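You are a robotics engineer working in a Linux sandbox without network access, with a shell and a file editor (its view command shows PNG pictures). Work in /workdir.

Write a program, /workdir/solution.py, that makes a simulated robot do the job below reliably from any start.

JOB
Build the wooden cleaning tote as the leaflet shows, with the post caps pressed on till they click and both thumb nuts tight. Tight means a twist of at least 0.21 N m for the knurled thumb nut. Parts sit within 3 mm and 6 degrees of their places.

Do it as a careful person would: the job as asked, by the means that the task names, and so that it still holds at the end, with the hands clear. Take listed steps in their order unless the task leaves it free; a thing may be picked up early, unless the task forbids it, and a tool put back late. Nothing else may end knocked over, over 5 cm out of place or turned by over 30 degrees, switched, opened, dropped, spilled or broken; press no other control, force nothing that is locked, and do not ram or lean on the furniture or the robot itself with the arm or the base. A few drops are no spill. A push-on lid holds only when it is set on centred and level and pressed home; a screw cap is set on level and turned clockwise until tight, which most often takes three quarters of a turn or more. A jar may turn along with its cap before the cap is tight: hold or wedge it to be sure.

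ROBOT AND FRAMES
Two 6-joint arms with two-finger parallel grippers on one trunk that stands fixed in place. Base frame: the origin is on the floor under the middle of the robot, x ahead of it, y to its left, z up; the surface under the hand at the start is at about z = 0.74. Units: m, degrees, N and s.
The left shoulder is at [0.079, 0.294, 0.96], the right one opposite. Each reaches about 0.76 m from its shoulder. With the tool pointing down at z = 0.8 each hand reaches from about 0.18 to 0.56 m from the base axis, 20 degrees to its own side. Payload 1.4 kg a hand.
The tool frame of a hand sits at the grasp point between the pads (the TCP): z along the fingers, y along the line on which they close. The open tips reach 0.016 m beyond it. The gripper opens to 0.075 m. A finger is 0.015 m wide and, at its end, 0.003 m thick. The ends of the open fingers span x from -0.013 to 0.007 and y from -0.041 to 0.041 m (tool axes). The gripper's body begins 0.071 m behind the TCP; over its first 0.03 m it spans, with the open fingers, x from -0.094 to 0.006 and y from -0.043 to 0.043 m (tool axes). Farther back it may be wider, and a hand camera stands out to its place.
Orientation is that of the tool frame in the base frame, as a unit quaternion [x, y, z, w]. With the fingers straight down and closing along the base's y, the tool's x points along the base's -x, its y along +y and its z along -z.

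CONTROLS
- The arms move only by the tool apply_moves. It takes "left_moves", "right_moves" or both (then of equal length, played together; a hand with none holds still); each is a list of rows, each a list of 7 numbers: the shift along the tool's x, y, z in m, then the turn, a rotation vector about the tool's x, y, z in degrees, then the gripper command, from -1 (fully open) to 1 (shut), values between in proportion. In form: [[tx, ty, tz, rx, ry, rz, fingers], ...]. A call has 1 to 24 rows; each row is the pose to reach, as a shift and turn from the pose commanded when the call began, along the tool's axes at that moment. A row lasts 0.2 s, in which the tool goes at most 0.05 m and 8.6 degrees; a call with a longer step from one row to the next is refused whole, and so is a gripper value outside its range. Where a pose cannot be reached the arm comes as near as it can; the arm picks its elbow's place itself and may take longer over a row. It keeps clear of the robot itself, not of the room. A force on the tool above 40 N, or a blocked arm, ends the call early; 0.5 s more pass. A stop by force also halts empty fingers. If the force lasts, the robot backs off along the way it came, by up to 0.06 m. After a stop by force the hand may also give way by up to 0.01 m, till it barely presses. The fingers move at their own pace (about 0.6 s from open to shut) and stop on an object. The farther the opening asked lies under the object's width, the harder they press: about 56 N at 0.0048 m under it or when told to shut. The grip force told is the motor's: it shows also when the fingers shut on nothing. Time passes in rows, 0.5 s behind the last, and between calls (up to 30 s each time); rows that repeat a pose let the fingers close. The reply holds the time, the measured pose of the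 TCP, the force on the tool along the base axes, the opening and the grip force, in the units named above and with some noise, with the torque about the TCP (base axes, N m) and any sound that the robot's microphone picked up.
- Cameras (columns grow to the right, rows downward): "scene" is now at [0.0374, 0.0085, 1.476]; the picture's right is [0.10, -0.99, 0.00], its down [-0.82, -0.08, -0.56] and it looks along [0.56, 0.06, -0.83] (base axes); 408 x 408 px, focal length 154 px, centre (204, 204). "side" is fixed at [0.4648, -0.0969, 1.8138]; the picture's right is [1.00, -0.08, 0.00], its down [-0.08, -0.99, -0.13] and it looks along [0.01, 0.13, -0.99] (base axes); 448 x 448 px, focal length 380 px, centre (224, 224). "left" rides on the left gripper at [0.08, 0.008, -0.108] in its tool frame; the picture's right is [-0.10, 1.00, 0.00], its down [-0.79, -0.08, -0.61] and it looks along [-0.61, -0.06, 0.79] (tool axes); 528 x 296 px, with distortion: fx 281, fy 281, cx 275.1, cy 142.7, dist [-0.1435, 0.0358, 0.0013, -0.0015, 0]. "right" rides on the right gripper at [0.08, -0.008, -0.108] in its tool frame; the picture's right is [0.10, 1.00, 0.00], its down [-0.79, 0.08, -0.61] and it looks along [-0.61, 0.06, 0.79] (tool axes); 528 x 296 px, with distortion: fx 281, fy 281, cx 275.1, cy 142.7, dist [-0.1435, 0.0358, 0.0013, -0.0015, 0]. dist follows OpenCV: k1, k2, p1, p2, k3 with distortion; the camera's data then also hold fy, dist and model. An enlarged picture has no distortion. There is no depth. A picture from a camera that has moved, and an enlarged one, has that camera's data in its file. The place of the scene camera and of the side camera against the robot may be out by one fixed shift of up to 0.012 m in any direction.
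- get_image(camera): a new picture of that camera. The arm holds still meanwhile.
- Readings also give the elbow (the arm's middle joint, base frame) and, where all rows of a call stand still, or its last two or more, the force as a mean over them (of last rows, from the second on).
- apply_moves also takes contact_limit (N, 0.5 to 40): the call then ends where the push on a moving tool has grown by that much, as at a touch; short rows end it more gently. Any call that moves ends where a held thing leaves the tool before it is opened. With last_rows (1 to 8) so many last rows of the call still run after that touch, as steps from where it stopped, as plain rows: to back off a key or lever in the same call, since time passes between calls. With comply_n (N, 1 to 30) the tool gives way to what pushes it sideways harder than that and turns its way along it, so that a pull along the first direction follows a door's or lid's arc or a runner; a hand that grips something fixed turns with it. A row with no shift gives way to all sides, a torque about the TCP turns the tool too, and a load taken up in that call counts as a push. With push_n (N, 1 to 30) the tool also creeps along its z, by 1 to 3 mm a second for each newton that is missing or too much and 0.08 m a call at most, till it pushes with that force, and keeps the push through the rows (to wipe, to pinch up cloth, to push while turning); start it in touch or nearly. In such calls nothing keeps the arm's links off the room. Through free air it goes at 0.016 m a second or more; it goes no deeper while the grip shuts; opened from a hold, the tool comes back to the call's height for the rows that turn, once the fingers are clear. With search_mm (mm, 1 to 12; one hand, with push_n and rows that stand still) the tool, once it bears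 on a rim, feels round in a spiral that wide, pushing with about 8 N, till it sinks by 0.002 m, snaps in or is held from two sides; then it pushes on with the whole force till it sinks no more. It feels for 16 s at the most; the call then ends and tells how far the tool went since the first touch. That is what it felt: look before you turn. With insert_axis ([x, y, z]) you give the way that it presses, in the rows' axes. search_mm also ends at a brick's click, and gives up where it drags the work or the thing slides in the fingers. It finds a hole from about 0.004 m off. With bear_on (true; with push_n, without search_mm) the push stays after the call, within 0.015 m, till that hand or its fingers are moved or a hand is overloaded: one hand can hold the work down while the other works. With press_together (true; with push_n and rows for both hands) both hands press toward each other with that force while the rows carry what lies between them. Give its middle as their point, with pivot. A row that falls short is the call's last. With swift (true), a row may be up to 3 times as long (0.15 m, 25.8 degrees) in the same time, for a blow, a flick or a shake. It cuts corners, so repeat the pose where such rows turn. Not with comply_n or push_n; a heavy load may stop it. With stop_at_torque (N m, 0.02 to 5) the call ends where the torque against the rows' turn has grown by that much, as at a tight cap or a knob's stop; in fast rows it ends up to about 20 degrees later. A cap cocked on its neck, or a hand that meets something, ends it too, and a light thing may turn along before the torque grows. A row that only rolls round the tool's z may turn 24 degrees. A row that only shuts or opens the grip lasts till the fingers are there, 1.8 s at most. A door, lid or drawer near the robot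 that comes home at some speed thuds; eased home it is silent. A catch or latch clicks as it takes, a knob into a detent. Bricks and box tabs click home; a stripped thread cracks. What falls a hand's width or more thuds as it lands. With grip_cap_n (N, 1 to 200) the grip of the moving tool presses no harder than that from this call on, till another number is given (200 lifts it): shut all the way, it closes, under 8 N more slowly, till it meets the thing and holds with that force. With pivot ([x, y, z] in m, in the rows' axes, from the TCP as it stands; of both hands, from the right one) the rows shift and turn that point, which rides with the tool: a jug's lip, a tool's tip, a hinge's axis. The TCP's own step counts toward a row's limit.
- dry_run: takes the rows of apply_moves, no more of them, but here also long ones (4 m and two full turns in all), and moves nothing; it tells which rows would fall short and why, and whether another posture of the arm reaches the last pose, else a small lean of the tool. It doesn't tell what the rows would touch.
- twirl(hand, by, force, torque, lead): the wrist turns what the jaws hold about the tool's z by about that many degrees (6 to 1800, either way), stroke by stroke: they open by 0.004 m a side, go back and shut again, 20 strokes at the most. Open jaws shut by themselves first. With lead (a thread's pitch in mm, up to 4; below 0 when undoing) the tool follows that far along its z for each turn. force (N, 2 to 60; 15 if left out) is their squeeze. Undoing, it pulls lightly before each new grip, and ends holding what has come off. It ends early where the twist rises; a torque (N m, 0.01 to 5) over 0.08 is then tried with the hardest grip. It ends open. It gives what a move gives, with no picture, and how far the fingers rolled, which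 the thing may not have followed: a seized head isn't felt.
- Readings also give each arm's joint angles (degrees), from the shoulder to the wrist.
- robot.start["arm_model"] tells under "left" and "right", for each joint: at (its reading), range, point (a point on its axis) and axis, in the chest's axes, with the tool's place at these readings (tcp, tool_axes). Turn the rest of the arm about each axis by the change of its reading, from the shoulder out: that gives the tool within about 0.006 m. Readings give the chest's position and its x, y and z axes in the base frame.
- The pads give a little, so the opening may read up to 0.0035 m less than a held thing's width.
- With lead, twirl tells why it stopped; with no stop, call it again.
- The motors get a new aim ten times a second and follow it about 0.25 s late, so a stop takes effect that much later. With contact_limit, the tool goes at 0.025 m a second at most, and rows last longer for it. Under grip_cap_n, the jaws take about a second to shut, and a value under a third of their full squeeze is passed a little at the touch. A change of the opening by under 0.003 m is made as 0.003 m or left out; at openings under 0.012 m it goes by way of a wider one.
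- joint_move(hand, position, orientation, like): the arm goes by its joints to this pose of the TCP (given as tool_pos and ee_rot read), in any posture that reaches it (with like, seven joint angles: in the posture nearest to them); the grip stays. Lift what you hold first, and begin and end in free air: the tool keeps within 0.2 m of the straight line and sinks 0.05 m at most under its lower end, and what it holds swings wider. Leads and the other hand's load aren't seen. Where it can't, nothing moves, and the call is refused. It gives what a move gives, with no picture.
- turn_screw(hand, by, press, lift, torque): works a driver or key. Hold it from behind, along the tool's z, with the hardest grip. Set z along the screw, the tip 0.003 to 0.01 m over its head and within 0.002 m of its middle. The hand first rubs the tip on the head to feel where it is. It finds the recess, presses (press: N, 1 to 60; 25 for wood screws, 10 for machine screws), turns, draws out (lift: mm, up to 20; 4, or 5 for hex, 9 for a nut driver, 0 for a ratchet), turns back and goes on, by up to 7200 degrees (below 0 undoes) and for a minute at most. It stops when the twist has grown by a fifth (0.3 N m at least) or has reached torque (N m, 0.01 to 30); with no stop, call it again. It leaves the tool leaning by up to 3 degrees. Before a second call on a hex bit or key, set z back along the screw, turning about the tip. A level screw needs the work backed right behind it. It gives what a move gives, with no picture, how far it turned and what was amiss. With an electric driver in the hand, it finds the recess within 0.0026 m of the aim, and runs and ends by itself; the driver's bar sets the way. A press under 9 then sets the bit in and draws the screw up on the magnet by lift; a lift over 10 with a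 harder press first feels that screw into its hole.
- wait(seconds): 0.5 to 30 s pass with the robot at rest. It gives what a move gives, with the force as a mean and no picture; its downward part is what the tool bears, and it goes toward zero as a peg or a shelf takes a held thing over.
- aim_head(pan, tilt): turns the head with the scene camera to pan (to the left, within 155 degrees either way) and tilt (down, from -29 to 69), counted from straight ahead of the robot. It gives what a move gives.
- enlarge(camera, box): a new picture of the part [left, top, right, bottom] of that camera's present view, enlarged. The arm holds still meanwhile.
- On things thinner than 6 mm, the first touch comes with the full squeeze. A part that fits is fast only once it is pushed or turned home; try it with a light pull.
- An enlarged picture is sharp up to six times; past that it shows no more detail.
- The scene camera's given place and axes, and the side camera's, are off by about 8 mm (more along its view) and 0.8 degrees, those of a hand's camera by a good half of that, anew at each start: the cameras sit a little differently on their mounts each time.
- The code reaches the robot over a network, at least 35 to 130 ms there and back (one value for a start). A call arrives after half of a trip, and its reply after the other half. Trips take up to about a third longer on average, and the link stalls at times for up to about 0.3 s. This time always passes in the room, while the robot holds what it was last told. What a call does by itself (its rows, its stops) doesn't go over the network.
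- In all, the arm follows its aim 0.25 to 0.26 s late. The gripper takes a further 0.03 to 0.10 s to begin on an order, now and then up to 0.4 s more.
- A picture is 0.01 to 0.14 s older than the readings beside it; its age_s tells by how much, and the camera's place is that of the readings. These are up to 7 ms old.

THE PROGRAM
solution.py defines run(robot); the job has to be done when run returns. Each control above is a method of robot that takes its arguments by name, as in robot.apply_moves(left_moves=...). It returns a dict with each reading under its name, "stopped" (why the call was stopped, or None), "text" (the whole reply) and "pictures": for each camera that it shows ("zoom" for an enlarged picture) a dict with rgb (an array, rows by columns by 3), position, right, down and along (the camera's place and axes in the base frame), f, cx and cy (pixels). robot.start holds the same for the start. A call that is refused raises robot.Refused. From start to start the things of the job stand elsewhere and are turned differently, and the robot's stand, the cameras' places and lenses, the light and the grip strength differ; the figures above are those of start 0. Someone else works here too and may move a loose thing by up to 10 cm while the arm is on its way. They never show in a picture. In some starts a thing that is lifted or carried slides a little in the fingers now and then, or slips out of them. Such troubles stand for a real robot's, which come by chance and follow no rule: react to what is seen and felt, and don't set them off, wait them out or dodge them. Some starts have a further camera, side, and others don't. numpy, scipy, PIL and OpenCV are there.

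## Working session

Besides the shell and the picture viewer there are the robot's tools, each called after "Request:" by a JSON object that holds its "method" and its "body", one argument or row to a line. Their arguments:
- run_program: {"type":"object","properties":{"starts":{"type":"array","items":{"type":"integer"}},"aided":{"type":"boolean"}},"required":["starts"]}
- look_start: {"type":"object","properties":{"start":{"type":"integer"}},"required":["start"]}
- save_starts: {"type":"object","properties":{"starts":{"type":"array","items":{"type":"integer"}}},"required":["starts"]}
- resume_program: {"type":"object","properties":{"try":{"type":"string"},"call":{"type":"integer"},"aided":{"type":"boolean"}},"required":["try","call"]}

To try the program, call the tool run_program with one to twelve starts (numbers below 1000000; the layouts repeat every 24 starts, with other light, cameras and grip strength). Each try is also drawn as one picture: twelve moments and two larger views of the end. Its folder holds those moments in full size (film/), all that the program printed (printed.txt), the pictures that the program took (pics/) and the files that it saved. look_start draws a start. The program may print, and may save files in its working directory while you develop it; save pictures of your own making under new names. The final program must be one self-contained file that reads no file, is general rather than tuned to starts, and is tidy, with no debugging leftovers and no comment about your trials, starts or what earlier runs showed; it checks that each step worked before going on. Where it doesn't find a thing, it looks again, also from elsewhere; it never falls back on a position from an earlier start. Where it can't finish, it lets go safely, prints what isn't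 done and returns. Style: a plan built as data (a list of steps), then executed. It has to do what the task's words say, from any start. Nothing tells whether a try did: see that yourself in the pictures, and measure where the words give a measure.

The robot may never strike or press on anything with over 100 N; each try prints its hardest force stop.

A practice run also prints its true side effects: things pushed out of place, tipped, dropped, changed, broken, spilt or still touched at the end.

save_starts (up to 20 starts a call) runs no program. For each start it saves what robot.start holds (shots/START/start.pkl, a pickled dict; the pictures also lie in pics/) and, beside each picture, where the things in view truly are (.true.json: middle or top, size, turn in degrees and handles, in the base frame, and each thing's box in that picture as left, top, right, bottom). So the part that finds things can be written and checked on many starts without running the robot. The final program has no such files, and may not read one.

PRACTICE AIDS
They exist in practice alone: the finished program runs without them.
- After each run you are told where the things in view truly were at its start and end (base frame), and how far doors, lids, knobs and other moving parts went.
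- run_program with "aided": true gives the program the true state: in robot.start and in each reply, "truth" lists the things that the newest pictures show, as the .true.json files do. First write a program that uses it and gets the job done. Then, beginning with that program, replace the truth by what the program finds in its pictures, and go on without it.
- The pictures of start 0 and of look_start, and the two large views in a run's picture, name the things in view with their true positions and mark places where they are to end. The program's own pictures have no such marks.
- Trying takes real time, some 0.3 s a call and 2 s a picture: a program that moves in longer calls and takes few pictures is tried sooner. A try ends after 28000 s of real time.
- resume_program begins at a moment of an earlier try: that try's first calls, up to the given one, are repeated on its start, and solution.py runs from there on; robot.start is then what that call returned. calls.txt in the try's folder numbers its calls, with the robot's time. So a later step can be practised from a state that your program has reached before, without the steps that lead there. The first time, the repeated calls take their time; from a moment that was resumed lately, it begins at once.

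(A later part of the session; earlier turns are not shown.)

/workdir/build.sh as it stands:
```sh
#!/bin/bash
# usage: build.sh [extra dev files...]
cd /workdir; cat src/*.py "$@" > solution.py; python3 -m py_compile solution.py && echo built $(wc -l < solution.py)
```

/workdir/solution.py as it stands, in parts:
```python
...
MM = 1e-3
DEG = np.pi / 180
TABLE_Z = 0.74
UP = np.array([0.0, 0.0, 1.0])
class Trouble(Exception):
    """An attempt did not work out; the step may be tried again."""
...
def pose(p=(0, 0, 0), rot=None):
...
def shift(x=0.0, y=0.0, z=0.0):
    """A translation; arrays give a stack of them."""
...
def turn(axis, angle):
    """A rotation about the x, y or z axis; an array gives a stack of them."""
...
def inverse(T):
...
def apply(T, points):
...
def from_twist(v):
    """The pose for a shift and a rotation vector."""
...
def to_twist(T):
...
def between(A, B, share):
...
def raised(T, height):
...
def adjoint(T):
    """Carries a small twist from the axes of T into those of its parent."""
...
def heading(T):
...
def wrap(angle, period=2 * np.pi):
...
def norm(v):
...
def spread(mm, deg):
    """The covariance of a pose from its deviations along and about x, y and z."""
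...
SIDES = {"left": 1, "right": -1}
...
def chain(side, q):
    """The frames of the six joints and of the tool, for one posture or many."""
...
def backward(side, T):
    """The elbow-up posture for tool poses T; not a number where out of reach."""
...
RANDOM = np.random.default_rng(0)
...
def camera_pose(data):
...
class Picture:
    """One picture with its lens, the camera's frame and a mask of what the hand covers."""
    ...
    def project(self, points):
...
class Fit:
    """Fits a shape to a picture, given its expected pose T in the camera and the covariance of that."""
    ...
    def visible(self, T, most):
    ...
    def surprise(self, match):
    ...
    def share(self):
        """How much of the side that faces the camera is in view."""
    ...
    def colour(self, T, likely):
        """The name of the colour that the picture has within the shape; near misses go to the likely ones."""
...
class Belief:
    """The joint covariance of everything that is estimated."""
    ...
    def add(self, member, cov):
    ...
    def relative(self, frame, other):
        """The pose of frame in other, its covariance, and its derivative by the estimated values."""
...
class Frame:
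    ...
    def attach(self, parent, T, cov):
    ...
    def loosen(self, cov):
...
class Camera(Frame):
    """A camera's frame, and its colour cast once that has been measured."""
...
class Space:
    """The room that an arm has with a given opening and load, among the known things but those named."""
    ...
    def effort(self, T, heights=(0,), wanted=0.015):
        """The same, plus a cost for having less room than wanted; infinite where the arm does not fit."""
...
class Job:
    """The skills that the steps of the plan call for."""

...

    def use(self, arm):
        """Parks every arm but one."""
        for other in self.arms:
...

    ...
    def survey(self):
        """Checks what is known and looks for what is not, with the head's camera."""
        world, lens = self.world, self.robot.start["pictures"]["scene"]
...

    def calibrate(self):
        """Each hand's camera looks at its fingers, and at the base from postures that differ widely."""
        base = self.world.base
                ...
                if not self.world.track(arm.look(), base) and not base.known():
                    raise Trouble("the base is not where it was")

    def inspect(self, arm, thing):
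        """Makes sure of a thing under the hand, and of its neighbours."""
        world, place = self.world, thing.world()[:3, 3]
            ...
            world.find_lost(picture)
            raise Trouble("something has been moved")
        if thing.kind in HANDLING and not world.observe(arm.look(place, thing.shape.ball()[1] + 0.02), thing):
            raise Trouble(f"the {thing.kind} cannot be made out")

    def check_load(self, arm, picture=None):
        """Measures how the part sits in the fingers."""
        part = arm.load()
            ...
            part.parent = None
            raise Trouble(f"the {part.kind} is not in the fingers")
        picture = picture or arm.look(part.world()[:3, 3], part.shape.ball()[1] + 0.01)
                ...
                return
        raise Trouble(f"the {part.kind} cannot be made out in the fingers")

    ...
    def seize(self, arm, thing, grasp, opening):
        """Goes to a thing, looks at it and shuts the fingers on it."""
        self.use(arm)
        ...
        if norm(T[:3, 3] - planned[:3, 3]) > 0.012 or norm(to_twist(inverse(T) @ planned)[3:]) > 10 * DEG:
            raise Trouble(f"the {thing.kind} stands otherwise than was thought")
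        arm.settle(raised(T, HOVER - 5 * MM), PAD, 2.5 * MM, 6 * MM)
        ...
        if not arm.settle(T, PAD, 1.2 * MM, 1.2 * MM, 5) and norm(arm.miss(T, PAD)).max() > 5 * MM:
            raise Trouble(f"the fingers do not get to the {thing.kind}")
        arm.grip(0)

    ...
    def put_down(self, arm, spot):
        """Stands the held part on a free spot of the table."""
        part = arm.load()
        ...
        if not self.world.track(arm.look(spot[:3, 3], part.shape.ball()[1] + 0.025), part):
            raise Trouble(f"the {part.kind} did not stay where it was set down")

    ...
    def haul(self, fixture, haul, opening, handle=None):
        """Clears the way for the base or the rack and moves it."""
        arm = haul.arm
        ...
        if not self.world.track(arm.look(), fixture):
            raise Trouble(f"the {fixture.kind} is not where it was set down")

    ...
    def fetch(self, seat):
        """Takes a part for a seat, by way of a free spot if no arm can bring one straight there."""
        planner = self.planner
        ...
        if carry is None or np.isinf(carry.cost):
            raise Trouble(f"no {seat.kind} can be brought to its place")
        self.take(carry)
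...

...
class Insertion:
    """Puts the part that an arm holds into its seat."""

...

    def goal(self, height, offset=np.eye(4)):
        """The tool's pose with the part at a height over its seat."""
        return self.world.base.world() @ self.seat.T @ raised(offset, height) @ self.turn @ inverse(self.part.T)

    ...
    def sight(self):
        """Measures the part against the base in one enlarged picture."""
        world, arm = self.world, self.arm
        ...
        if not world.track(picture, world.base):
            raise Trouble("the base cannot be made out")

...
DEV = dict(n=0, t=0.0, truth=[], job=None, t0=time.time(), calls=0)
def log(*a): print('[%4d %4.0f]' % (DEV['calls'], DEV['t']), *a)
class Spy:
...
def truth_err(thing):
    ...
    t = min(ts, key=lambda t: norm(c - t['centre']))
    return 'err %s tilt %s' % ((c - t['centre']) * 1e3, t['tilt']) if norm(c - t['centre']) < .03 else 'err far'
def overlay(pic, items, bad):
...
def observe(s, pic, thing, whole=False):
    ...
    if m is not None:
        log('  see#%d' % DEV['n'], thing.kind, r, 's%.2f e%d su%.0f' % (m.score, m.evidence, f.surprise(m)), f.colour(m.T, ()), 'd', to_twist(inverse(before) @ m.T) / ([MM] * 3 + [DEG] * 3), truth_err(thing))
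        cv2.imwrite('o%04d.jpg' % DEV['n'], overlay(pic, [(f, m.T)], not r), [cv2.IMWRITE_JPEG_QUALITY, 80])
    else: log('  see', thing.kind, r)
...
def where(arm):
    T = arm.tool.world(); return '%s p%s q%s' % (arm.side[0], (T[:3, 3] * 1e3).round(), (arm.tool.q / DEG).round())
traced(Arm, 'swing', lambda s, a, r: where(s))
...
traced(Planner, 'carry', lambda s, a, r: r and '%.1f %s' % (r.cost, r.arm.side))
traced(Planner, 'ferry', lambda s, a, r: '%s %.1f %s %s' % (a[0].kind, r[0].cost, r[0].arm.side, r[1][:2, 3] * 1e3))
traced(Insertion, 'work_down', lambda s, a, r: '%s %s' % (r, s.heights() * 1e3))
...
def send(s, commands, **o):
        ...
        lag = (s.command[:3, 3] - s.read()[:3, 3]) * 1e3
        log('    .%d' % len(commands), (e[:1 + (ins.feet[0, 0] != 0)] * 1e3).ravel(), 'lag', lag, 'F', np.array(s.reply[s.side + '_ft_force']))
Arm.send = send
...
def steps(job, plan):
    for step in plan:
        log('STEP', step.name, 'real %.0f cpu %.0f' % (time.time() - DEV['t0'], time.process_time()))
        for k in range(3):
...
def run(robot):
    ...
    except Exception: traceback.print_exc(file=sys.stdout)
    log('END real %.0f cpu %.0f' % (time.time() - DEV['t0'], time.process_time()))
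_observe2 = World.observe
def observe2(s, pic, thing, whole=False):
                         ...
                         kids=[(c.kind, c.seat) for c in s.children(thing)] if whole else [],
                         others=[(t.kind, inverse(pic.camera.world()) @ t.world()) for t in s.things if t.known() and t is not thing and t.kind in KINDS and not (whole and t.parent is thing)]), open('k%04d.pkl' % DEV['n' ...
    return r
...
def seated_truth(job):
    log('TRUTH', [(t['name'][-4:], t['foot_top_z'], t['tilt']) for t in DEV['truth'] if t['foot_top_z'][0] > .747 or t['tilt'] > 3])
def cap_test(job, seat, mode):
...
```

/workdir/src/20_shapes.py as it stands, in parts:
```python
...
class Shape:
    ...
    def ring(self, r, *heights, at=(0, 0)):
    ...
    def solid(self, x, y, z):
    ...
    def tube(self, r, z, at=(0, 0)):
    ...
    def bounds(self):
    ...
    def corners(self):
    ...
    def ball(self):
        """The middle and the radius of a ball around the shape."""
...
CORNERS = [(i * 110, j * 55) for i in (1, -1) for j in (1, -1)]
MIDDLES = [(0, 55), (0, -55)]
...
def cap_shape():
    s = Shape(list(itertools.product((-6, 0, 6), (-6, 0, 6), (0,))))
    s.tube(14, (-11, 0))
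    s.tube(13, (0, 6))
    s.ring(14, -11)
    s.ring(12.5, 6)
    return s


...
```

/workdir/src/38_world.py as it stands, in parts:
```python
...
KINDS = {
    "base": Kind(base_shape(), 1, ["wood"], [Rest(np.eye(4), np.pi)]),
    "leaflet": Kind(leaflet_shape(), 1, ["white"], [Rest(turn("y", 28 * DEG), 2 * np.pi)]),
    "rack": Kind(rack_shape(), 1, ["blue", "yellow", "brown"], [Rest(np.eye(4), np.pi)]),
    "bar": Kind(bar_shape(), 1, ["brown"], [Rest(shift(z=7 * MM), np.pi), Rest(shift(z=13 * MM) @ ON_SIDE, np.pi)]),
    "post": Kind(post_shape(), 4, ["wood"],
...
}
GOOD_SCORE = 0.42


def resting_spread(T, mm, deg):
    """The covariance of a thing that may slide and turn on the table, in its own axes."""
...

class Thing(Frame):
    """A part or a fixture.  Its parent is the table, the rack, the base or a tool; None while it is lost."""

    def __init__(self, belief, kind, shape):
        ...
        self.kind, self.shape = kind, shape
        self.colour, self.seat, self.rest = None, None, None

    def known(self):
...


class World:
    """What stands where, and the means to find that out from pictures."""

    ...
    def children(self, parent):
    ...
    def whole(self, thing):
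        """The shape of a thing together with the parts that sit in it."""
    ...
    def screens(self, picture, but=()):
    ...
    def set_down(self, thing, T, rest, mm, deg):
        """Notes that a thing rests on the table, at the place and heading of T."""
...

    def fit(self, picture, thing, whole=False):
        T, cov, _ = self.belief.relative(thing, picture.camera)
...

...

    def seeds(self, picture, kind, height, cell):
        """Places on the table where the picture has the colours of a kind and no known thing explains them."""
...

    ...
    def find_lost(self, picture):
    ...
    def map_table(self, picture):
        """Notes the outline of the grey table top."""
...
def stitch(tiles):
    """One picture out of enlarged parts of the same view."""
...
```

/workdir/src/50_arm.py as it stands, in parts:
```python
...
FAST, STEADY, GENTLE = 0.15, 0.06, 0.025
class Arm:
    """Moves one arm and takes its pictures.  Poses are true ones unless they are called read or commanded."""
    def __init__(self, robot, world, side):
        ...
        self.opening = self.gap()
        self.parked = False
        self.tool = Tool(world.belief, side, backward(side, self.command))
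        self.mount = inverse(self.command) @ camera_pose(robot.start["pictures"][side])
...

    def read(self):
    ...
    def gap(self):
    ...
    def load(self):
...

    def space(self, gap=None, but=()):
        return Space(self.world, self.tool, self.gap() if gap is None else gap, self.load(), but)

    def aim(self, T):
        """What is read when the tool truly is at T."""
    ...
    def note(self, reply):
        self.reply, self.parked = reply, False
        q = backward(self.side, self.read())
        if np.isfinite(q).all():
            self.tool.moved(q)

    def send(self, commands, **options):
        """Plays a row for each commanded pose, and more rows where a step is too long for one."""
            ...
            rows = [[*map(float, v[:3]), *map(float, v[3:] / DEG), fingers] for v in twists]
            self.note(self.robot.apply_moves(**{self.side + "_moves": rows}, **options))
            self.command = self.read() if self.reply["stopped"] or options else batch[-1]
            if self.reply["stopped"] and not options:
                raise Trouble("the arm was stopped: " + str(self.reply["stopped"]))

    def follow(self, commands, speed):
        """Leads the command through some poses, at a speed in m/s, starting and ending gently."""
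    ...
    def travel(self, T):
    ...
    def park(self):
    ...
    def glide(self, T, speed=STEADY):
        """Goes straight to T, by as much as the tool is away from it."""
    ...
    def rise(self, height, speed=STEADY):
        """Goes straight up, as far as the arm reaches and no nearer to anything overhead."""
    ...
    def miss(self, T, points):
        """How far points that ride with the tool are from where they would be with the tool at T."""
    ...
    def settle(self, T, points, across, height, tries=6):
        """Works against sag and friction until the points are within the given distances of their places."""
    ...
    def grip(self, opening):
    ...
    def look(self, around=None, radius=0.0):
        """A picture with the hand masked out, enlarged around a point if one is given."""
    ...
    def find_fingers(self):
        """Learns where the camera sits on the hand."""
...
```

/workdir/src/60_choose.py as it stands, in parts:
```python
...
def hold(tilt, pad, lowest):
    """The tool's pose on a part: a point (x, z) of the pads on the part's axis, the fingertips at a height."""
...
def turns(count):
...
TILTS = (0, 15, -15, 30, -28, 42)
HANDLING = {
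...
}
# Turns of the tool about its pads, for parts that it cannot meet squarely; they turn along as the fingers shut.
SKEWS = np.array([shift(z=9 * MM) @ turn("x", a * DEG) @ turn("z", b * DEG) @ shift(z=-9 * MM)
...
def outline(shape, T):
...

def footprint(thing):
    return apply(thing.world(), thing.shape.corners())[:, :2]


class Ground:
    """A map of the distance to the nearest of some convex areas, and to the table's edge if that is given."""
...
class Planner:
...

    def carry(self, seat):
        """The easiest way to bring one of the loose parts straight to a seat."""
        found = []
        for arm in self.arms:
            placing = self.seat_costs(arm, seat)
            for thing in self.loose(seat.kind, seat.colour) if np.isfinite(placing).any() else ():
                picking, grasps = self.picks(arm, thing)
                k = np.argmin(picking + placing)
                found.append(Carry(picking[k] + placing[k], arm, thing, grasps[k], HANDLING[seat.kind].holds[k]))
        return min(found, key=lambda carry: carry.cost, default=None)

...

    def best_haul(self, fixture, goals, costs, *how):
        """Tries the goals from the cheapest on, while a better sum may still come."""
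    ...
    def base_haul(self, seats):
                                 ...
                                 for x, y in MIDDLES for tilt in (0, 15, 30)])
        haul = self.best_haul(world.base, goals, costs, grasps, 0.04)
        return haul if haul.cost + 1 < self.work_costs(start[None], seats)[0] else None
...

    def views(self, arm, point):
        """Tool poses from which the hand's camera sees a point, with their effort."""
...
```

```bash
cd /workdir && cp -r src tmp/src_v1 && python3 - <<'EOF'
import re
def sub(path, old, new):
    s=open(path).read(); assert s.count(old)==1, (path, old[:60], s.count(old)); open(path,'w').write(s.replace(old,new))
sub('src/20_shapes.py','''    s.tube(14, (-11, 0))
    s.tube(13, (0, 6))
    s.ring(14, -11)
    s.ring(12.5, 6)
''','''    s.tube(14, (-11, -0.6))
    s.tube(12, (-0.6, 7.3))
    s.solid((-6, 6), (-6, 6), (7.3, 10.5))
    s.ring(14, -11, -0.6)
    s.ring(12, 7.3)
''')
sub('src/38_world.py','GOOD_SCORE = 0.42\n','GOOD_SCORE, SURE_SCORE = 0.42, 0.72\n')
s=open('src/38_world.py').read()
a=s.index('    def fit(self, picture, thing, whole=False):'); b=s.index('    def seeds(')
s=s[:a]+'''    def fit(self, picture, thing, whole=False, slack=0):
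        T, cov, _ = self.belief.relative(thing, picture.camera)
        if whole:
            return Fit(picture, self.whole(thing), T, cov + slack, self.screens(picture, [thing] + self.children(thing)))
        return Fit(picture, thing.shape, T, cov + slack, self.screens(picture, [thing]))

    def judge(self, fit, match, thing):
        """Whether a match is the thing."""
        colours = KINDS[thing.kind].colours
        painted = bool(self.children(thing)) or fit.colour(match.T, colours) in colours + [None]
        return match.score > GOOD_SCORE and match.evidence > 12 and painted

    def observe(self, picture, thing, whole=False, slacks=()):
        """Corrects a thing from a picture: True if it is there, False if not, None if its place is hidden.

        While the fit is poor, it is tried with each of the slacks added to the thing's covariance.
        """
        best = None
        for slack in (0, *slacks):
            fit = self.fit(picture, thing, whole, slack)
            if fit.visible(fit.T, 100)[2] < 60:
                return None
            match = fit.best()
            if match and self.judge(fit, match, thing) and fit.surprise(match) < 50:
                if best is None or match.evidence > 1.12 * best.evidence:
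                    best, needed = match, slack
            if best and best.score > SURE_SCORE:
                break
        if best:
            thing.loosen(needed)
            self.belief.update(thing, picture.camera, best)
            thing.colour = thing.colour or fit.colour(best.T, KINDS[thing.kind].colours)
        return best is not None

    def track(self, picture, thing):
        """Observes a thing on the table, allowing for a nudge; it counts as lost if its place is plainly empty."""
        length = np.ptp(footprint(thing), axis=0).max() / MM
        slacks = [resting_spread(thing.T, mm, 8 if thing.rest.period else 0) for mm in (7, max(7, length / 5))]
        seen = self.observe(picture, thing, True, slacks)
        if seen is False:
            if self.fit(picture, thing, True).share() < 0.5:
                return None
            thing.parent = None
        return seen

    def missing(self):
        return [thing for thing in self.things if thing.parent is None and thing.kind != "leaflet"]

'''+s[b:]
s=s.replace('''class Thing(Frame):''','''def footprint(thing):
    return apply(thing.world(), thing.shape.corners())[:, :2]


class Thing(Frame):''')
s=s.replace("self.colour, self.seat, self.rest = None, None, None","self.colour, self.seat = None, None\n        self.rest = KINDS[kind].rests[0] if kind in KINDS else None")
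open('src/38_world.py','w').write(s)
sub('src/60_choose.py','''def footprint(thing):
    return apply(thing.world(), thing.shape.corners())[:, :2]


''','')
sub('src/60_choose.py','''    def carry(self, seat):
        """The easiest way to bring one of the loose parts straight to a seat."""
        found = []
        for arm in self.arms:
            placing = self.seat_costs(arm, seat)
            for thing in self.loose(seat.kind, seat.colour) if np.isfinite(placing).any() else ():
''','''    def carry(self, seat, parts):
        """The easiest way to bring one of some parts straight to a seat."""
        found = [Carry(np.inf, None, None, None, None)]
        for arm in self.arms:
            placing = self.seat_costs(arm, seat)
            for thing in parts if np.isfinite(placing).any() else ():
''')
sub('src/60_choose.py','return min(found, key=lambda carry: carry.cost, default=None)','return min(found, key=lambda carry: carry.cost)')
sub('src/60_choose.py','''    def views(self, arm, point):''','''    def rack_return(self, home):
        """How to push the empty rack back to where it stood, by a pair of its rails."""
        steps = np.arange(-2, 3) * 0.0125
        moves = grid(steps, steps, np.arange(-8, 9, 8) * DEG).reshape(-1, 4, 4)
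        costs = 100 * norm(moves[:, :2, 3]) + 3 * np.abs(heading(moves))
        goals = shift(*home[:3, 3]) @ moves @ pose(rot=home[:3, :3])
        grasps = np.concatenate([shift(0, y * MM) @ turns(2) @ hold(tilt, (0, 9), 15)
                                 for y in RACK_SLOTS for tilt in TILTS[:5]])
        return self.best_haul(self.world.rack, goals, costs, grasps, RAIL_OPENING)

    def views(self, arm, point):''')
sub('src/60_choose.py','# Turns of the tool about its pads','PILLAR_OPENING, RAIL_OPENING = 0.04, 0.029\n# Turns of the tool about its pads')
sub('src/60_choose.py','goals, costs, grasps, 0.04)','goals, costs, grasps, PILLAR_OPENING)')
sub('src/50_arm.py','''        self.parked = False
        self.tool =''','''        self.parked = self.snapped = False
        self.tool =''')
sub('src/50_arm.py','''        self.reply, self.parked = reply, False
''','''        self.reply, self.parked = reply, False
        self.snapped |= any(line.startswith("heard") and ("snap" in line or "click" in line)
                            for line in reply["text"].splitlines())
''')
sub('src/50_arm.py','def send(self, commands, **options):','def send(self, commands):')
sub('src/50_arm.py','''rows}, **options))
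            self.command = self.read() if self.reply["stopped"] or options else batch[-1]
            if self.reply["stopped"] and not options:
''','''rows}))
            self.command = self.read() if self.reply["stopped"] else batch[-1]
            if self.reply["stopped"]:
''')
sub('src/50_arm.py','''    def space(self, gap=None''','''    def holds(self, width):
        return self.opening == 0 and abs(self.gap() - width) < min(4 * MM, 0.6 * width)

    def space(self, gap=None''')
EOF
cat > src/70_job.py <<'EOF'
# ------------------------------------------------------------------ skills

PAD = np.array([[0, 0, 8 * MM]])
HOVER = 0.045
LOOK_AROUND = [(x, y) for y in (0.09, 0.27, 0.45) for x in (0.25, 0.48)]


class Job:
    """The skills that the steps of the plan call for."""

    def __init__(self, robot):
        self.robot, self.world = robot, World()
        self.arms = [Arm(robot, self.world, side) for side in SIDES]
        self.planner = Planner(self.world, self.arms)
        self.rack_home = None

    def use(self, arm):
        """Parks every arm but one."""
        for other in self.arms:
            if other is not arm:
                other.park()

    def holder(self):
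        return next((arm for arm in self.arms if arm.load()), None)

    # -- looking

    def survey(self):
        """Checks what is known and looks for what is not, with the head's camera."""
        world, lens = self.world, self.robot.start["pictures"]["scene"]
        self.use(None)
        if world.head is None:
            self.robot.aim_head(pan=0, tilt=61)
        boxes = [np.add((u, v, u, v), (-0.235, -0.235, 0.235, 0.235)) * lens["f"] + lens["cx"]
                 for v in (-0.17, 0.15) for u in (-0.6, -0.2, 0.2, 0.6)]
        data = stitch([self.robot.enlarge(camera="scene", box=[round(v) for v in box])["pictures"]["zoom"]
                       for box in boxes])
        world.head = world.head or Camera(world.belief, world.floor, camera_pose(data), spread((6, 6, 9), 0.6))
        picture = Picture(data, world.head)
        if world.table_edges is None:
            world.map_table(picture)
        for thing in world.children(world.table):
            world.track(picture, thing)
        world.find_lost(picture)
        for panel in world.children(world.rack) if world.rack.known() else ():
            world.observe(picture, panel)
        if not world.base.known():
            raise Trouble("the base is not to be seen")

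    def calibrate(self):
        """Each hand's camera looks at its fingers, and at the base from postures that differ widely."""
        base = self.world.base
        for arm in self.arms:
            self.use(arm)
            views, costs = self.planner.views(arm, base.world()[:3, 3] + 0.04 * UP)
            postures, apart = backward(arm.side, views), np.full(len(views), 1.5)
            for k in range(5):
                best = np.argmax(apart - 0.3 * costs)
                apart = np.minimum(apart, norm(postures - postures[best]))
                arm.travel(views[best])
                if k == 0:
                    arm.find_fingers()
                if not self.world.track(arm.look(), base) and not base.known():
                    raise Trouble("the base is not where it was")

    def look_around(self):
        """Searches the table with the hands' cameras while anything is missing."""
        for arm, (x, y) in itertools.product(sorted(self.arms, key=lambda arm: arm.parked), LOOK_AROUND):
            if not self.world.missing():
                return
            views, costs = self.planner.views(arm, np.array([x, y * SIDES[arm.side], TABLE_Z]))
            if len(views):
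                self.use(arm)
                arm.travel(views[np.argmin(costs + RANDOM.random(len(costs)))])
                self.world.find_lost(arm.look())

    def inspect(self, arm, thing):
        """Makes sure of a thing under the hand, and of its neighbours."""
        world, place = self.world, thing.world()[:3, 3]
        picture = arm.look()
        root = thing if thing.parent is world.table else thing.parent
        near = [t for t in world.children(world.table) if t.kind != "leaflet" and t is not root
                and norm(t.world()[:3, 3] - place) < 0.1 + t.shape.ball()[1]]
        seen = [world.track(picture, t) for t in [root] + near]
        if False in seen:
            world.find_lost(picture)
            raise Trouble("something has been moved")
        if thing.kind in HANDLING and not world.observe(arm.look(place, thing.shape.ball()[1] + 0.02), thing):
            raise Trouble(f"the {thing.kind} cannot be made out")

    def check_load(self, arm, picture=None):
        """Measures how the part sits in the fingers."""
        part = arm.load()
        if not arm.holds(HANDLING[part.kind].width):
            raise Trouble(f"the {part.kind} is not in the fingers")
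        picture = picture or arm.look(part.world()[:3, 3], part.shape.ball()[1] + 0.01)
        axes = adjoint(inverse(part.T))
        creep, *slides = [axes @ spread((mm, mm / 20, mm), (deg / 10, deg, deg / 10)) @ axes.T
                          for mm, deg in ((0.3, 0.3), (3, 4), (7, 12))]
        part.loosen(creep)
        if self.world.observe(picture, part, slacks=slides) is False:
            raise Trouble(f"the {part.kind} cannot be made out in the fingers")

    def side_views(self, arm, part):
        """Takes the hand's camera to places that see a part from its side, the nearest first."""
        views, costs = self.planner.views(arm, part.world()[:3, 3])
        eyes = apply(inverse(part.world()), (views @ arm.mount)[:, :3, 3])
        costs += norm(backward(arm.side, views) - arm.tool.q) - 8 * np.minimum(np.abs(eyes[:, 1]) / norm(eyes), 0.55)
        for _ in range(min(3, len(views))):
            best = costs.argmin()
            costs += 3 * (norm(eyes - eyes[best]) < 0.15)
            arm.travel(views[best])
            yield

    def check_seat(self, arm, part):
        """Makes sure that a part sits in its seat; if not, it counts as loose or as lost."""
        world, found = self.world, False
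        slacks = [spread((1, 1, HANDLING[part.kind].release / MM / 2), 2)]
        for _ in itertools.chain([] if part.kind == "panel" else [None], self.side_views(arm, part)):
            picture = arm.look(part.world()[:3, 3], part.shape.ball()[1] + 0.05)
            if world.observe(picture, world.base, True) and world.observe(picture, part, slacks=slacks):
                found = True
                if part.T[2, 3] - part.seat[2, 3] < 2.5 * MM:
                    return
        part.attach(world.table if found else None, inverse(world.table.world()) @ part.world(), spread(1.5, 2))
        raise Trouble(f"the {part.kind} is not in its seat")

    # -- taking and setting down

    def seize(self, arm, thing, grasp, opening):
        """Goes to a thing, looks at it and shuts the fingers on it."""
        self.use(arm)
        arm.opening = opening
        planned = thing.world() @ grasp
        arm.travel(raised(planned, HOVER))
        self.inspect(arm, thing)
        T = thing.world() @ grasp
        if norm(T[:3, 3] - planned[:3, 3]) > 0.012 or norm(to_twist(inverse(T) @ planned)[3:]) > 10 * DEG:
            raise Trouble(f"the {thing.kind} stands otherwise than was thought")
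        arm.settle(raised(T, HOVER - 5 * MM), PAD, 2.5 * MM, 6 * MM)
        arm.glide(raised(T, 1.5 * MM), GENTLE)
        if not arm.settle(T, PAD, 1.2 * MM, 1.2 * MM, 5) and norm(arm.miss(T, PAD)).max() > 5 * MM:
            raise Trouble(f"the fingers do not get to the {thing.kind}")
        arm.grip(0)

    def take(self, carry):
        arm, part, way = carry.arm, carry.thing, HANDLING[carry.thing.kind]
        self.seize(arm, part, carry.grasp, way.opening)
        off = to_twist(inverse(arm.tool.world()) @ part.world() @ carry.grasp) * (1, 0, 1, 0, 1, 0)
        axes = adjoint(carry.hold)
        part.attach(arm.tool, from_twist(off) @ inverse(carry.hold), axes @ spread((1.5, 0.3, 1.5), (0.7, 2, 0.7)) @ axes.T)
        arm.rise(max(way.lift, way.entry) + 5 * MM)
        self.check_load(arm)

    def let_go(self, arm, opening):
        arm.grip(opening)
        arm.rise(HOVER + 5 * MM)

    def put_down(self, arm, spot):
        """Stands the held part on a free spot of the table."""
        part = arm.load()
        way = HANDLING[part.kind]
        arm.travel(raised(spot, way.lift) @ inverse(part.T))
        self.check_load(arm)
        T, foot = spot @ inverse(part.T), apply(part.T, part.shape.bounds()[0][None] * UP)
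        arm.glide(raised(T, 8 * MM))
        arm.settle(raised(T, 6 * MM), np.vstack([PAD, foot]), 2 * MM, 3 * MM, 3)
        arm.follow([raised(arm.command, -arm.miss(T, foot)[0, 2] - 4 * MM)], GENTLE)
        self.world.set_down(part, part.world(), KINDS[part.kind].rests[0], 2, 3)
        self.let_go(arm, way.opening)
        if not self.world.track(arm.look(spot[:3, 3], part.shape.ball()[1] + 0.025), part):
            raise Trouble(f"the {part.kind} did not stay where it was set down")

    def empty_hand(self, seat=None):
        arm = self.holder()
        if arm:
            self.use(arm)
            self.put_down(arm, self.planner.ferry(arm.load(), seat, arm)[1])

    def move_aside(self, part, seat=None):
        carry, spot = self.planner.ferry(part, seat)
        self.take(carry)
        self.put_down(carry.arm, spot)

    def haul(self, fixture, haul, opening, handle=None):
        """Clears the way for the base or the rack and moves it."""
        arm = haul.arm
        self.planner.reserved.append(outline(fixture.shape, haul.path))
        try:
            self.empty_hand()
            for part in haul.blockers:
                self.move_aside(part)
        finally:
            self.planner.reserved.pop()
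        self.seize(arm, handle or fixture, inverse(handle.T) @ haul.grasp if handle else haul.grasp, opening)
        grasp, start = inverse(fixture.world()) @ arm.tool.world(), fixture.world()
        path = [between(start, haul.path[-1], share) @ grasp for share in np.linspace(0, 1, 9)]
        lift = 4 * MM if fixture is self.world.base else 0
        arm.settle(raised(path[0], lift), PAD, 3 * MM, 2 * MM, 4)
        bias = inverse(arm.aim(raised(path[0], lift))) @ arm.command
        arm.follow([arm.aim(raised(T, lift)) @ bias for T in path[1:]], STEADY)
        arm.settle(raised(path[-1], lift), PAD, 4 * MM, 3 * MM, 3)
        arm.settle(raised(arm.tool.world(), -lift), PAD, 4 * MM, MM, 3)
        self.world.set_down(fixture, arm.tool.world() @ inverse(grasp), fixture.rest, 6, 4)
        self.let_go(arm, opening)
        if not self.world.track(arm.look(), fixture):
            raise Trouble(f"the {fixture.kind} is not where it was set down")

    def draw_rack_near(self):
        if not self.world.rack.known():
            raise Trouble("the rack is not to be seen")
        if self.rack_home is None:
            self.rack_home = self.world.rack.world()
            self.planner.reserved = [footprint(self.world.rack)]
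        haul, handle = self.planner.rack_haul()
        if haul:
            self.haul(self.world.rack, haul, HANDLING["panel"].opening, handle)

    def put_rack_back(self):
        def astray():
            off = inverse(self.rack_home) @ self.world.rack.world()
            return norm(off[:2, 3]) > 0.036 or abs(wrap(heading(off), np.pi)) > 15 * DEG

        if astray():
            self.haul(self.world.rack, self.planner.rack_return(self.rack_home), RAIL_OPENING)
        if astray():
            raise Trouble("the rack is not back in its place")

    def bring_base(self, seats):
        haul = self.planner.base_haul(seats)
        if haul:
            self.haul(self.world.base, haul, PILLAR_OPENING)

    # -- putting in

    def fetch(self, seat):
        """Takes a part for a seat, by way of a free spot if no arm can bring one straight there."""
        def choice():
            parts = sorted(self.planner.loose(seat.kind, seat.colour), key=lambda t: norm(t.world()[:3, 3] - place))
            if not parts:
                raise Trouble(f"no {seat.name} is to be seen")
            stuck = norm(parts[0].world()[:2, 3] - place[:2]) < 0.01
            return self.planner.carry(seat, parts[:1] if stuck else parts), parts[0]

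        place = (self.world.base.world() @ seat.T)[:3, 3]
        carry, nearest = choice()
        if seat.kind != "panel" and carry.cost > 3.5:
            self.move_aside(nearest, seat)
            carry = choice()[0]
        if np.isinf(carry.cost):
            raise Trouble(f"no {seat.kind} can be brought to its place")
        self.take(carry)

    def install(self, seat):
        arm = self.holder()
        if arm and np.isinf(self.planner.placings(arm, seat, inverse(arm.load().T)[None])[0][0]):
            self.empty_hand(seat)
        if not self.holder():
            self.fetch(seat)
        INSERTIONS.get(seat.kind, Insertion)(self, self.holder(), seat).run()

    # -- after trouble

    def back_off(self):
        """Lifts the hands clear; a part that is well in the fingers stays there."""
        for arm in self.arms:
            if not arm.parked:
                part, arm.command = arm.load(), arm.read()
                if part and not arm.holds(HANDLING[part.kind].width):
                    part.parent = None
                if arm.opening == 0 and not arm.load():
                    arm.grip(arm.gap() + 0.016)
                arm.rise(max(0.04, TABLE_Z + 0.19 - arm.tool.world()[2, 3]))

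    def recover(self):
        """Backs off and finds again whatever has gone missing."""
        self.back_off()
        if self.world.table_edges is not None:
            for arm in self.arms:
                if self.world.missing() and not arm.parked:
                    self.world.find_lost(arm.look())
            if self.world.missing():
                self.survey()
            self.look_around()

    def give_up(self):
        self.back_off()
        self.empty_hand()
        self.use(None)


EOF
cat > src/75_insert.py <<'EOF'
class Insertion:
    """Puts the part that an arm holds into its seat."""

    def __init__(self, job, arm, seat):
        self.job, self.world, self.arm, self.seat = job, job.world, arm, seat
        self.part, self.way = arm.load(), HANDLING[seat.kind]
        self.turn = job.planner.placings(arm, seat, inverse(self.part.T)[None], self.part)[1][0]
        low, high = self.part.shape.bounds()
        self.feet = np.array([(x * (high[0] - high[1]), 0, low[2]) for x in (-1, 1)])
        self.sag = np.eye(4)

    def goal(self, height, offset=np.eye(4)):
        """The tool's pose with the part at a height over its seat."""
        return self.world.base.world() @ self.seat.T @ raised(offset, height) @ self.turn @ inverse(self.part.T)

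    def command(self, height, offset=np.eye(4)):
        return self.sag @ self.arm.aim(self.goal(height, offset))

    def points(self):
        return apply(self.part.T, self.feet)

    def height(self):
        return self.arm.miss(self.goal(0), self.points())[:, 2].mean()

    def sight(self):
        """Measures the part against the base in one enlarged picture."""
        world, arm = self.world, self.arm
        picture = arm.look(apply(self.part.world(), self.feet).mean(0), self.part.shape.ball()[1] + 0.03)
        self.job.check_load(arm, picture)
        world.base.loosen(resting_spread(world.base.T, 0.3, 0.1))
        if not world.track(picture, world.base):
            raise Trouble("the base cannot be made out")

    def approach(self):
        arm, height = self.arm, self.way.entry + 0.025
        self.job.use(arm)
        space = arm.space()
        offsets = min(self.seat.ways_in, key=lambda way: space.effort(np.array([self.goal(height, T) for T in way])).sum())
        arm.travel(self.goal(height, offsets[0]))
        self.world.base.loosen(resting_spread(self.world.base.T, 0.7, 0.5))
        if not self.world.track(arm.look(), self.world.base):
            raise Trouble("the base is not where it was")
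        self.sight()
        for offset in [*offsets, np.eye(4)]:
            height = max(height - 0.009, self.way.entry + 7 * MM)
            arm.glide(self.goal(height, offset), GENTLE)
            arm.settle(self.goal(height, offset), self.points(), 1.2 * MM, 3 * MM, 4)

    def line_up(self):
        """Holds the part just over its opening, and notes how far the command has to lead for that."""
        self.sight()
        self.arm.settle(self.goal(self.way.entry + 3 * MM), self.points(), 0.6 * MM, 1.5 * MM)
        self.sag = self.arm.command @ inverse(self.arm.aim(self.goal(self.height())))

    def wiggle(self, radius):
        """Offsets that lead round a circle and twist to and fro."""
        angles = np.linspace(0, 2 * np.pi, 12, endpoint=False)
        twist = min(radius / self.part.shape.bounds()[1][0], 3 * DEG)
        return [*(shift(radius * np.cos(angles), radius * np.sin(angles)) @ turn("z", twist * np.sin(2 * angles)))]

    def lower(self, floor, stalls):
        """Lowers the part to a height under a light push, wiggling it wherever it sticks."""
        level, stalled = self.height(), 0
        while self.height() > floor + 1.5 * MM and stalled <= stalls:
            before = self.height()
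            guided = not stalled and before < self.way.entry - 4 * MM
            target = min(before - 8 * MM, max(before - 0.017, floor - 5 * MM) if guided else np.inf)
            offsets = self.wiggle((0.4 + 0.8 * stalled) * MM) if stalled else []
            self.arm.send([self.command(h) for h in np.linspace(level, target, 4)[1:]]
                          + [self.command(target, offset) for offset in offsets + [np.eye(4)]])
            level, stalled = target, 0 if self.height() < before - 3.5 * MM else stalled + 1
            if offsets:
                self.world.base.loosen(resting_spread(self.world.base.T, 0.8, 0.5))
        return self.height() <= floor + 1.5 * MM

    def lowest(self):
        """How far down the hand takes the part."""
        return 0

    def put_in(self):
        """One attempt from just over the opening; True if the part can be let go."""
        if self.lower(self.way.entry - 7 * MM, 3):
            self.lower(self.lowest(), 2)
        return self.height() < self.way.release + 3 * MM

    def ease_off(self):
        self.arm.follow([self.command(self.height() - MM)], GENTLE)

    def hand_over(self):
        """From now on the part belongs to the base."""
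        self.part.seat = self.seat.T
        self.part.attach(self.world.base, self.seat.T @ self.turn, spread((0.6, 0.6, 4), (0.7, 0.7, 2)))

    def run(self):
        self.approach()
        for _ in range(2):
            self.line_up()
            if self.put_in():
                return self.finish()
            self.arm.follow([self.command(self.way.entry + 9 * MM)], GENTLE)
        raise Trouble(f"the {self.seat.kind} does not go in")

    def finish(self):
        self.ease_off()
        self.hand_over()
        self.job.let_go(self.arm, self.way.width + 0.016)
        self.job.check_seat(self.arm, self.part)


class PanelInsertion(Insertion):
    """Where the hand has no room to go along, a panel slides the rest of the way by itself."""

    def lowest(self):
        heights = np.arange(self.way.release, -MM, -2 * MM)
        space = Space(self.world, self.arm.tool, self.way.width + 0.016, but=[self.part])
        room = space.room(backward(self.arm.side, np.array([self.goal(h) for h in heights])))[0]
        return max(heights[room < 8 * MM], default=5 * MM)


class CapInsertion(Insertion):
    """A cap is pressed, harder step by step, till it is heard to snap home."""

    def put_in(self):
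        arm = self.arm
        arm.snapped = False
        self.lower(1.5 * MM, 1)
        for _ in range(12):
            if arm.snapped or arm.reply[arm.side + "_ft_force"][2] > 22 or self.height() < -4 * MM:
                break
            arm.send([raised(arm.command, -3 * MM)] * 2)
        return arm.snapped


class NutInsertion(Insertion):
    def put_in(self):
        self.lower(self.way.entry - 3 * MM, 0)
        return True


INSERTIONS = {"panel": PanelInsertion, "cap": CapInsertion, "nut": NutInsertion}


EOF
cat > src/80_plan.py <<'EOF'
# -------------------------------------------------------------------- plan

def place(x, y, z, yaw=0):
    return shift(x * MM, y * MM, z * MM) @ turn("z", yaw * DEG)


BETWEEN_PILLARS = [[place(0, y, 0, yaw), place(0, 0, 0, yaw)] for y in (-45, 45) for yaw in (-25, 25)]
BESIDE_STUDS = [[place(0, y, 0)] for y in (-45, 45)]
POSTS = [Seat(f"corner post {k + 1}", "post", None, place(x, y, 50)) for k, (x, y) in enumerate(CORNERS)]
DIVIDER = Seat("yellow divider", "panel", "yellow", place(0, 0, 52, 90), BETWEEN_PILLARS)
SIDE_PANELS = [Seat(f"white side panel {k + 1}", "panel", "white", place(x / 2, y, 52), [[place(x / 8, 0, 0)]])
               for k, (x, y) in enumerate(CORNERS)]
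END_PANELS = [Seat(f"blue end panel {k + 1}", "panel", "blue", place(x, 0, 52, 90)) for k, x in enumerate((110, -110))]
CAPS = [Seat(f"post cap {k + 1}", "cap", None, place(x, y, 101)) for k, (x, y) in enumerate(CORNERS)]
BAR = Seat("handle bar", "bar", None, place(0, 0, 172, 90), BESIDE_STUDS)
NUTS = [Seat(f"thumb nut {k + 1}", "nut", None, place(x, y, 186.5)) for k, (x, y) in enumerate(MIDDLES)]
SEATS = [*POSTS, DIVIDER, *SIDE_PANELS, *END_PANELS, *CAPS, BAR, *NUTS]

Step = namedtuple("Step", "name skill arguments")
PLAN = [
    Step("survey the table", Job.survey, ()),
    Step("calibrate the arms", Job.calibrate, ()),
    Step("look for hidden parts", Job.look_around, ()),
    Step("draw the rack within reach", Job.draw_rack_near, ()),
    Step("set the base within reach", Job.bring_base, (SEATS,)),
    *[Step("put in the " + seat.name, Job.install, (seat,)) for seat in SEATS],
    Step("put the rack back", Job.put_rack_back, ()),
    Step("take the hands clear", Job.use, (None,)),
]
ATTEMPTS = 8


def attempt(job, step, attempts):
    """Tries a step until it has worked, recovering from each trouble."""
    for count in range(attempts):
        try:
            if count:
                job.recover()
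            step.skill(job, *step.arguments)
            return True
        except (Trouble, job.robot.Refused) as trouble:
            print(f"{step.name}: {trouble}")
    return False


def run(robot, plan=PLAN):
    job = Job(robot)
    for index, step in enumerate(plan):
        if not attempt(job, step, ATTEMPTS):
            attempt(job, Step("let go", Job.give_up, ()), 2)
            print("Not done:", "; ".join(step.name for step in plan[index:]))
            return
    print("The tote is built.")
EOF
cat > tmp/hooks.py <<'EOF'


# ==== dev hooks
import sys, time, pickle, os, traceback, builtins
np.set_printoptions(precision=1, suppress=True, linewidth=220)
DEV = dict(n=0, t=0.0, truth=[], job=None, t0=time.time(), calls=0, keep=False, plan=None)
def log(*a): builtins.print('[%4d %4.0f]' % (DEV['calls'], DEV['t']), *a, file=DEV['out'])
def print(*a): log('PRINT', *a); builtins.print(*[str(x)[:110] for x in a])
class Spy:
    def __init__(s, r): s.r = r; s.start = r.start; s.Refused = r.Refused
    def __getattr__(s, k):
        def f(**kw):
            rep = getattr(s.r, k)(**kw); DEV['calls'] += 1
            DEV['t'] = rep.get('t', DEV['t']); DEV['truth'] = rep.get('truth') or DEV['truth']
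            extra = [l for l in rep['text'].split('\n') if k in ('apply_moves', 'twirl', 'wait') and l.strip() and not l.startswith(('left', 'right', 'chest', 'head', 't:', 'truth', 'stops so far'))]
            if rep.get('stopped') or extra: log('REPLY', k, rep.get('stopped'), extra)
            return rep
        return f
def truth_err(thing):
    if not DEV['truth'] or not thing.known(): return ''
    c = apply(thing.world(), thing.shape.ball()[0])
    ts = [t for t in DEV['truth'] if thing.kind in t['name']]
    if not ts: return ''
    t = min(ts, key=lambda t: norm(c - t['centre']))
    return 'err %s tilt %s' % ((c - t['centre']) * 1e3, t['tilt']) if norm(c - t['centre']) < .03 else 'err far'
def overlay(pic, items, bad):
    im = np.ascontiguousarray((255 * (np.clip(pic.rgb[:, :, ::-1], 0, 255) / 255.) ** .75).astype(np.uint8))
    k = 1.5 if im.shape[1] < 600 else 1
    im = cv2.resize(im, None, fx=k, fy=k, interpolation=cv2.INTER_CUBIC)
    for fit, T in items:
        for u in ((pic.project(apply(T, fit.visible(T, 1200)[0])) + .5) * k).astype(int): im[u[1], u[0]] = (0, 0, 255) if bad else (0, 255, 0)
    return im
_best = Fit.best
def best(s, twists=None):
    m = _best(s, twists)
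    if m is not None: DEV.setdefault('fits', []).append((s, m))
    return m
Fit.best = best
_update = Belief.update
def update(s, frame, camera, match): DEV['used'] = match; _update(s, frame, camera, match)
Belief.update = update
_observe = World.observe
def observe(s, pic, thing, whole=False, slacks=()):
    DEV['fits'] = []; before = inverse(pic.camera.world()) @ thing.world()
    r = _observe(s, pic, thing, whole, slacks); fits = DEV['fits']; DEV['n'] += 1
    if fits:
        k = [m is DEV['used'] for _, m in fits].index(True) if r else 0; f, m = fits[k]
        log('  see#%d' % DEV['n'], thing.kind, r, 's%.2f e%d su%.0f' % (m.score, m.evidence, f.surprise(m)), 'tier%d/%d' % (k, len(fits)), f.colour(m.T, ()), 'd', to_twist(inverse(before) @ m.T) / ([MM] * 3 + [DEG] * 3), truth_err(thing))
        cv2.imwrite('o%04d.jpg' % DEV['n'], overlay(pic, [(f, m.T)], not r), [cv2.IMWRITE_JPEG_QUALITY, 80])
        if DEV['keep'] and pic.camera is not s.head:
            pickle.dump(dict(kind=thing.kind, held=isinstance(thing.parent, Tool), seated=thing.parent is s.base, rgb=pic.raw, f=pic.f, c=pic.centre + .5, dist=pic.dist, covered=pic.covered, T=m.T, ok=r, prior=(f.T, f.cov), cast=pic.camera.cast,
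                         kids=[(c.kind, c.seat) for c in s.children(thing)] if whole else [],
                         others=[(t.kind, inverse(pic.camera.world()) @ t.world()) for t in s.things if t.known() and t is not thing and t.kind in KINDS and not (whole and t.parent is thing)]), open('k%04d.pkl' % DEV['n'], 'wb'))
    else: log('  see', thing.kind, r)
    return r
World.observe = observe
_pic = Picture.__init__
def pic_init(s, data, camera): _pic(s, data, camera); s.raw = data['rgb']
Picture.__init__ = pic_init
def traced(cls, name, show=lambda s, a, r: ''):
    fn = getattr(cls, name)
    def w(s, *a, **k):
        t = time.process_time(); r = fn(s, *a, **k); log(' ' + name, show(s, a, r), '(%.1f)' % (time.process_time() - t)); return r
    setattr(cls, name, w)
def where(arm):
    T = arm.tool.world(); return '%s p%s q%s' % (arm.side[0], (T[:3, 3] * 1e3).round(), (arm.tool.q / DEG).round())
traced(Arm, 'swing', lambda s, a, r: where(s))
traced(Arm, 'grip', lambda s, a, r: '%.1f' % (s.gap() * 1e3))
traced(Arm, 'settle', lambda s, a, r: '%s %s' % (r, (s.miss(a[0], a[1]) * 1e3).ravel()))
traced(Planner, 'carry', lambda s, a, r: '%.1f %s' % (r.cost, r.arm and r.arm.side))
traced(Planner, 'ferry', lambda s, a, r: '%s %.1f %s %s' % (a[0].kind, r[0].cost, r[0].arm.side, r[1][:2, 3] * 1e3))
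traced(Planner, 'best_haul', lambda s, a, r: '%s %.1f %s %s -> %s turn %.0f blockers %s' % (a[0].kind, r.cost, r.arm.side, r.path[0][:2, 3] * 1e3, r.path[-1][:2, 3] * 1e3, wrap(heading(r.path[-1]) - heading(r.path[0])) / DEG, [t.kind for t in r.blockers]))
traced(Insertion, 'lower', lambda s, a, r: '%s %s %.1f' % (s.seat.kind, r, s.height() * 1e3))
traced(Job, 'check_seat', lambda s, a, r: '%s %s %s' % (a[1].kind, (a[1].T[:3, 3] - a[1].seat[:3, 3]) * 1e3, truth_err(a[1])))
traced(Job, 'recover', lambda s, a, r: 'missing %s' % [t.kind for t in s.world.missing()])
traced(Job, 'survey', lambda s, a, r: 'missing %s' % [t.kind for t in s.world.missing()])
traced(World, 'find', lambda s, a, r: '%s %s %s' % (a[1].kind, r, a[1].world()[:3, 3] * 1e3 if r else ''))
_send = Arm.send
def send(s, commands):
    _send(s, commands)
    ins = DEV.get('ins')
    if ins and ins.arm is s and s.load():
        e = apply(inverse(ins.world.base.world() @ ins.seat.T), apply(s.tool.world(), ins.points())) - apply(ins.turn, ins.feet)
        lag = (s.command[:3, 3] - s.read()[:3, 3]) * 1e3
        log('    .%d' % len(commands), (e[:1 + (abs(ins.feet[0, 0]) > .001)] * 1e3).ravel(), 'lag', lag, 'F', np.array(s.reply[s.side + '_ft_force']))
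Arm.send = send
_ins = Insertion.run
def ins_run(s):
    DEV['ins'] = s
    try: _ins(s)
    finally: DEV['ins'] = None
Insertion.run = ins_run
def seated_truth():
    log('TRUTH', [(t['name'][-4:], t['foot_top_z'], t['tilt']) for t in DEV['truth'] if t['foot_top_z'][0] > .747 or t['tilt'] > 3])
_attempt = attempt
def attempt(job, step, n):
    log('STEP', step.name, 'real %.0f cpu %.0f' % (time.time() - DEV['t0'], time.process_time()))
    return _attempt(job, step, n)
_run = run
def run(robot):
    DEV['out'] = open('out.txt', 'w', buffering=1)
    try: _run(Spy(robot), DEV['plan'] or PLAN)
    except Exception: log('CRASH', traceback.format_exc()); builtins.print('CRASH')
    seated_truth(); log('END real %.0f cpu %.0f' % (time.time() - DEV['t0'], time.process_time()))
EOF
cat > tmp/e4.py <<'EOF'
def nut_finish(s):
    arm, job = s.arm, s.job
    arm.look(); log('nut', [t for t in DEV['truth'] if 'nut' in t['name']])
    for k in range(5):
        rep = job.robot.twirl(hand=arm.side, by=1200, force=15, torque=0.3, lead=1.25)
        arm.note(rep); arm.command = arm.read(); log('twirl', s.height() * 1e3, arm.gap(), where(arm), {k: v for k, v in rep.items() if not k.startswith(('left', 'right', 'chest', 'head', 'text', 'truth', 'pict'))})
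        arm.look(); log('nut', [(t['centre'], t['foot_top_z'], t['tilt'], t.get('yaw')) for t in DEV['truth'] if 'nut' in t['name'] or 'base' in t['name']])
        if s.height() < 1.5 * MM and k > 2: break
    s.hand_over(); job.let_go(arm, .046); job.world.track(arm.look(), job.world.base); job.check_seat(arm, s.part)
NutInsertion.finish = nut_finish
DEV['keep'] = True
DEV['plan'] = PLAN[:5] + PLAN[-5:]
EOF
./build.sh tmp/hooks.py tmp/e4.py && python3 -c "
import solution as s; print([p.name for p in s.DEV['plan']])"
```

```text
built 2099
['survey the table', 'calibrate the arms', 'look for hidden parts', 'draw the rack within reach', 'set the base within reach', 'put in the handle bar', 'put in the thumb nut 1', 'put in the thumb nut 2', 'put the rack back', 'take the hands clear']
```

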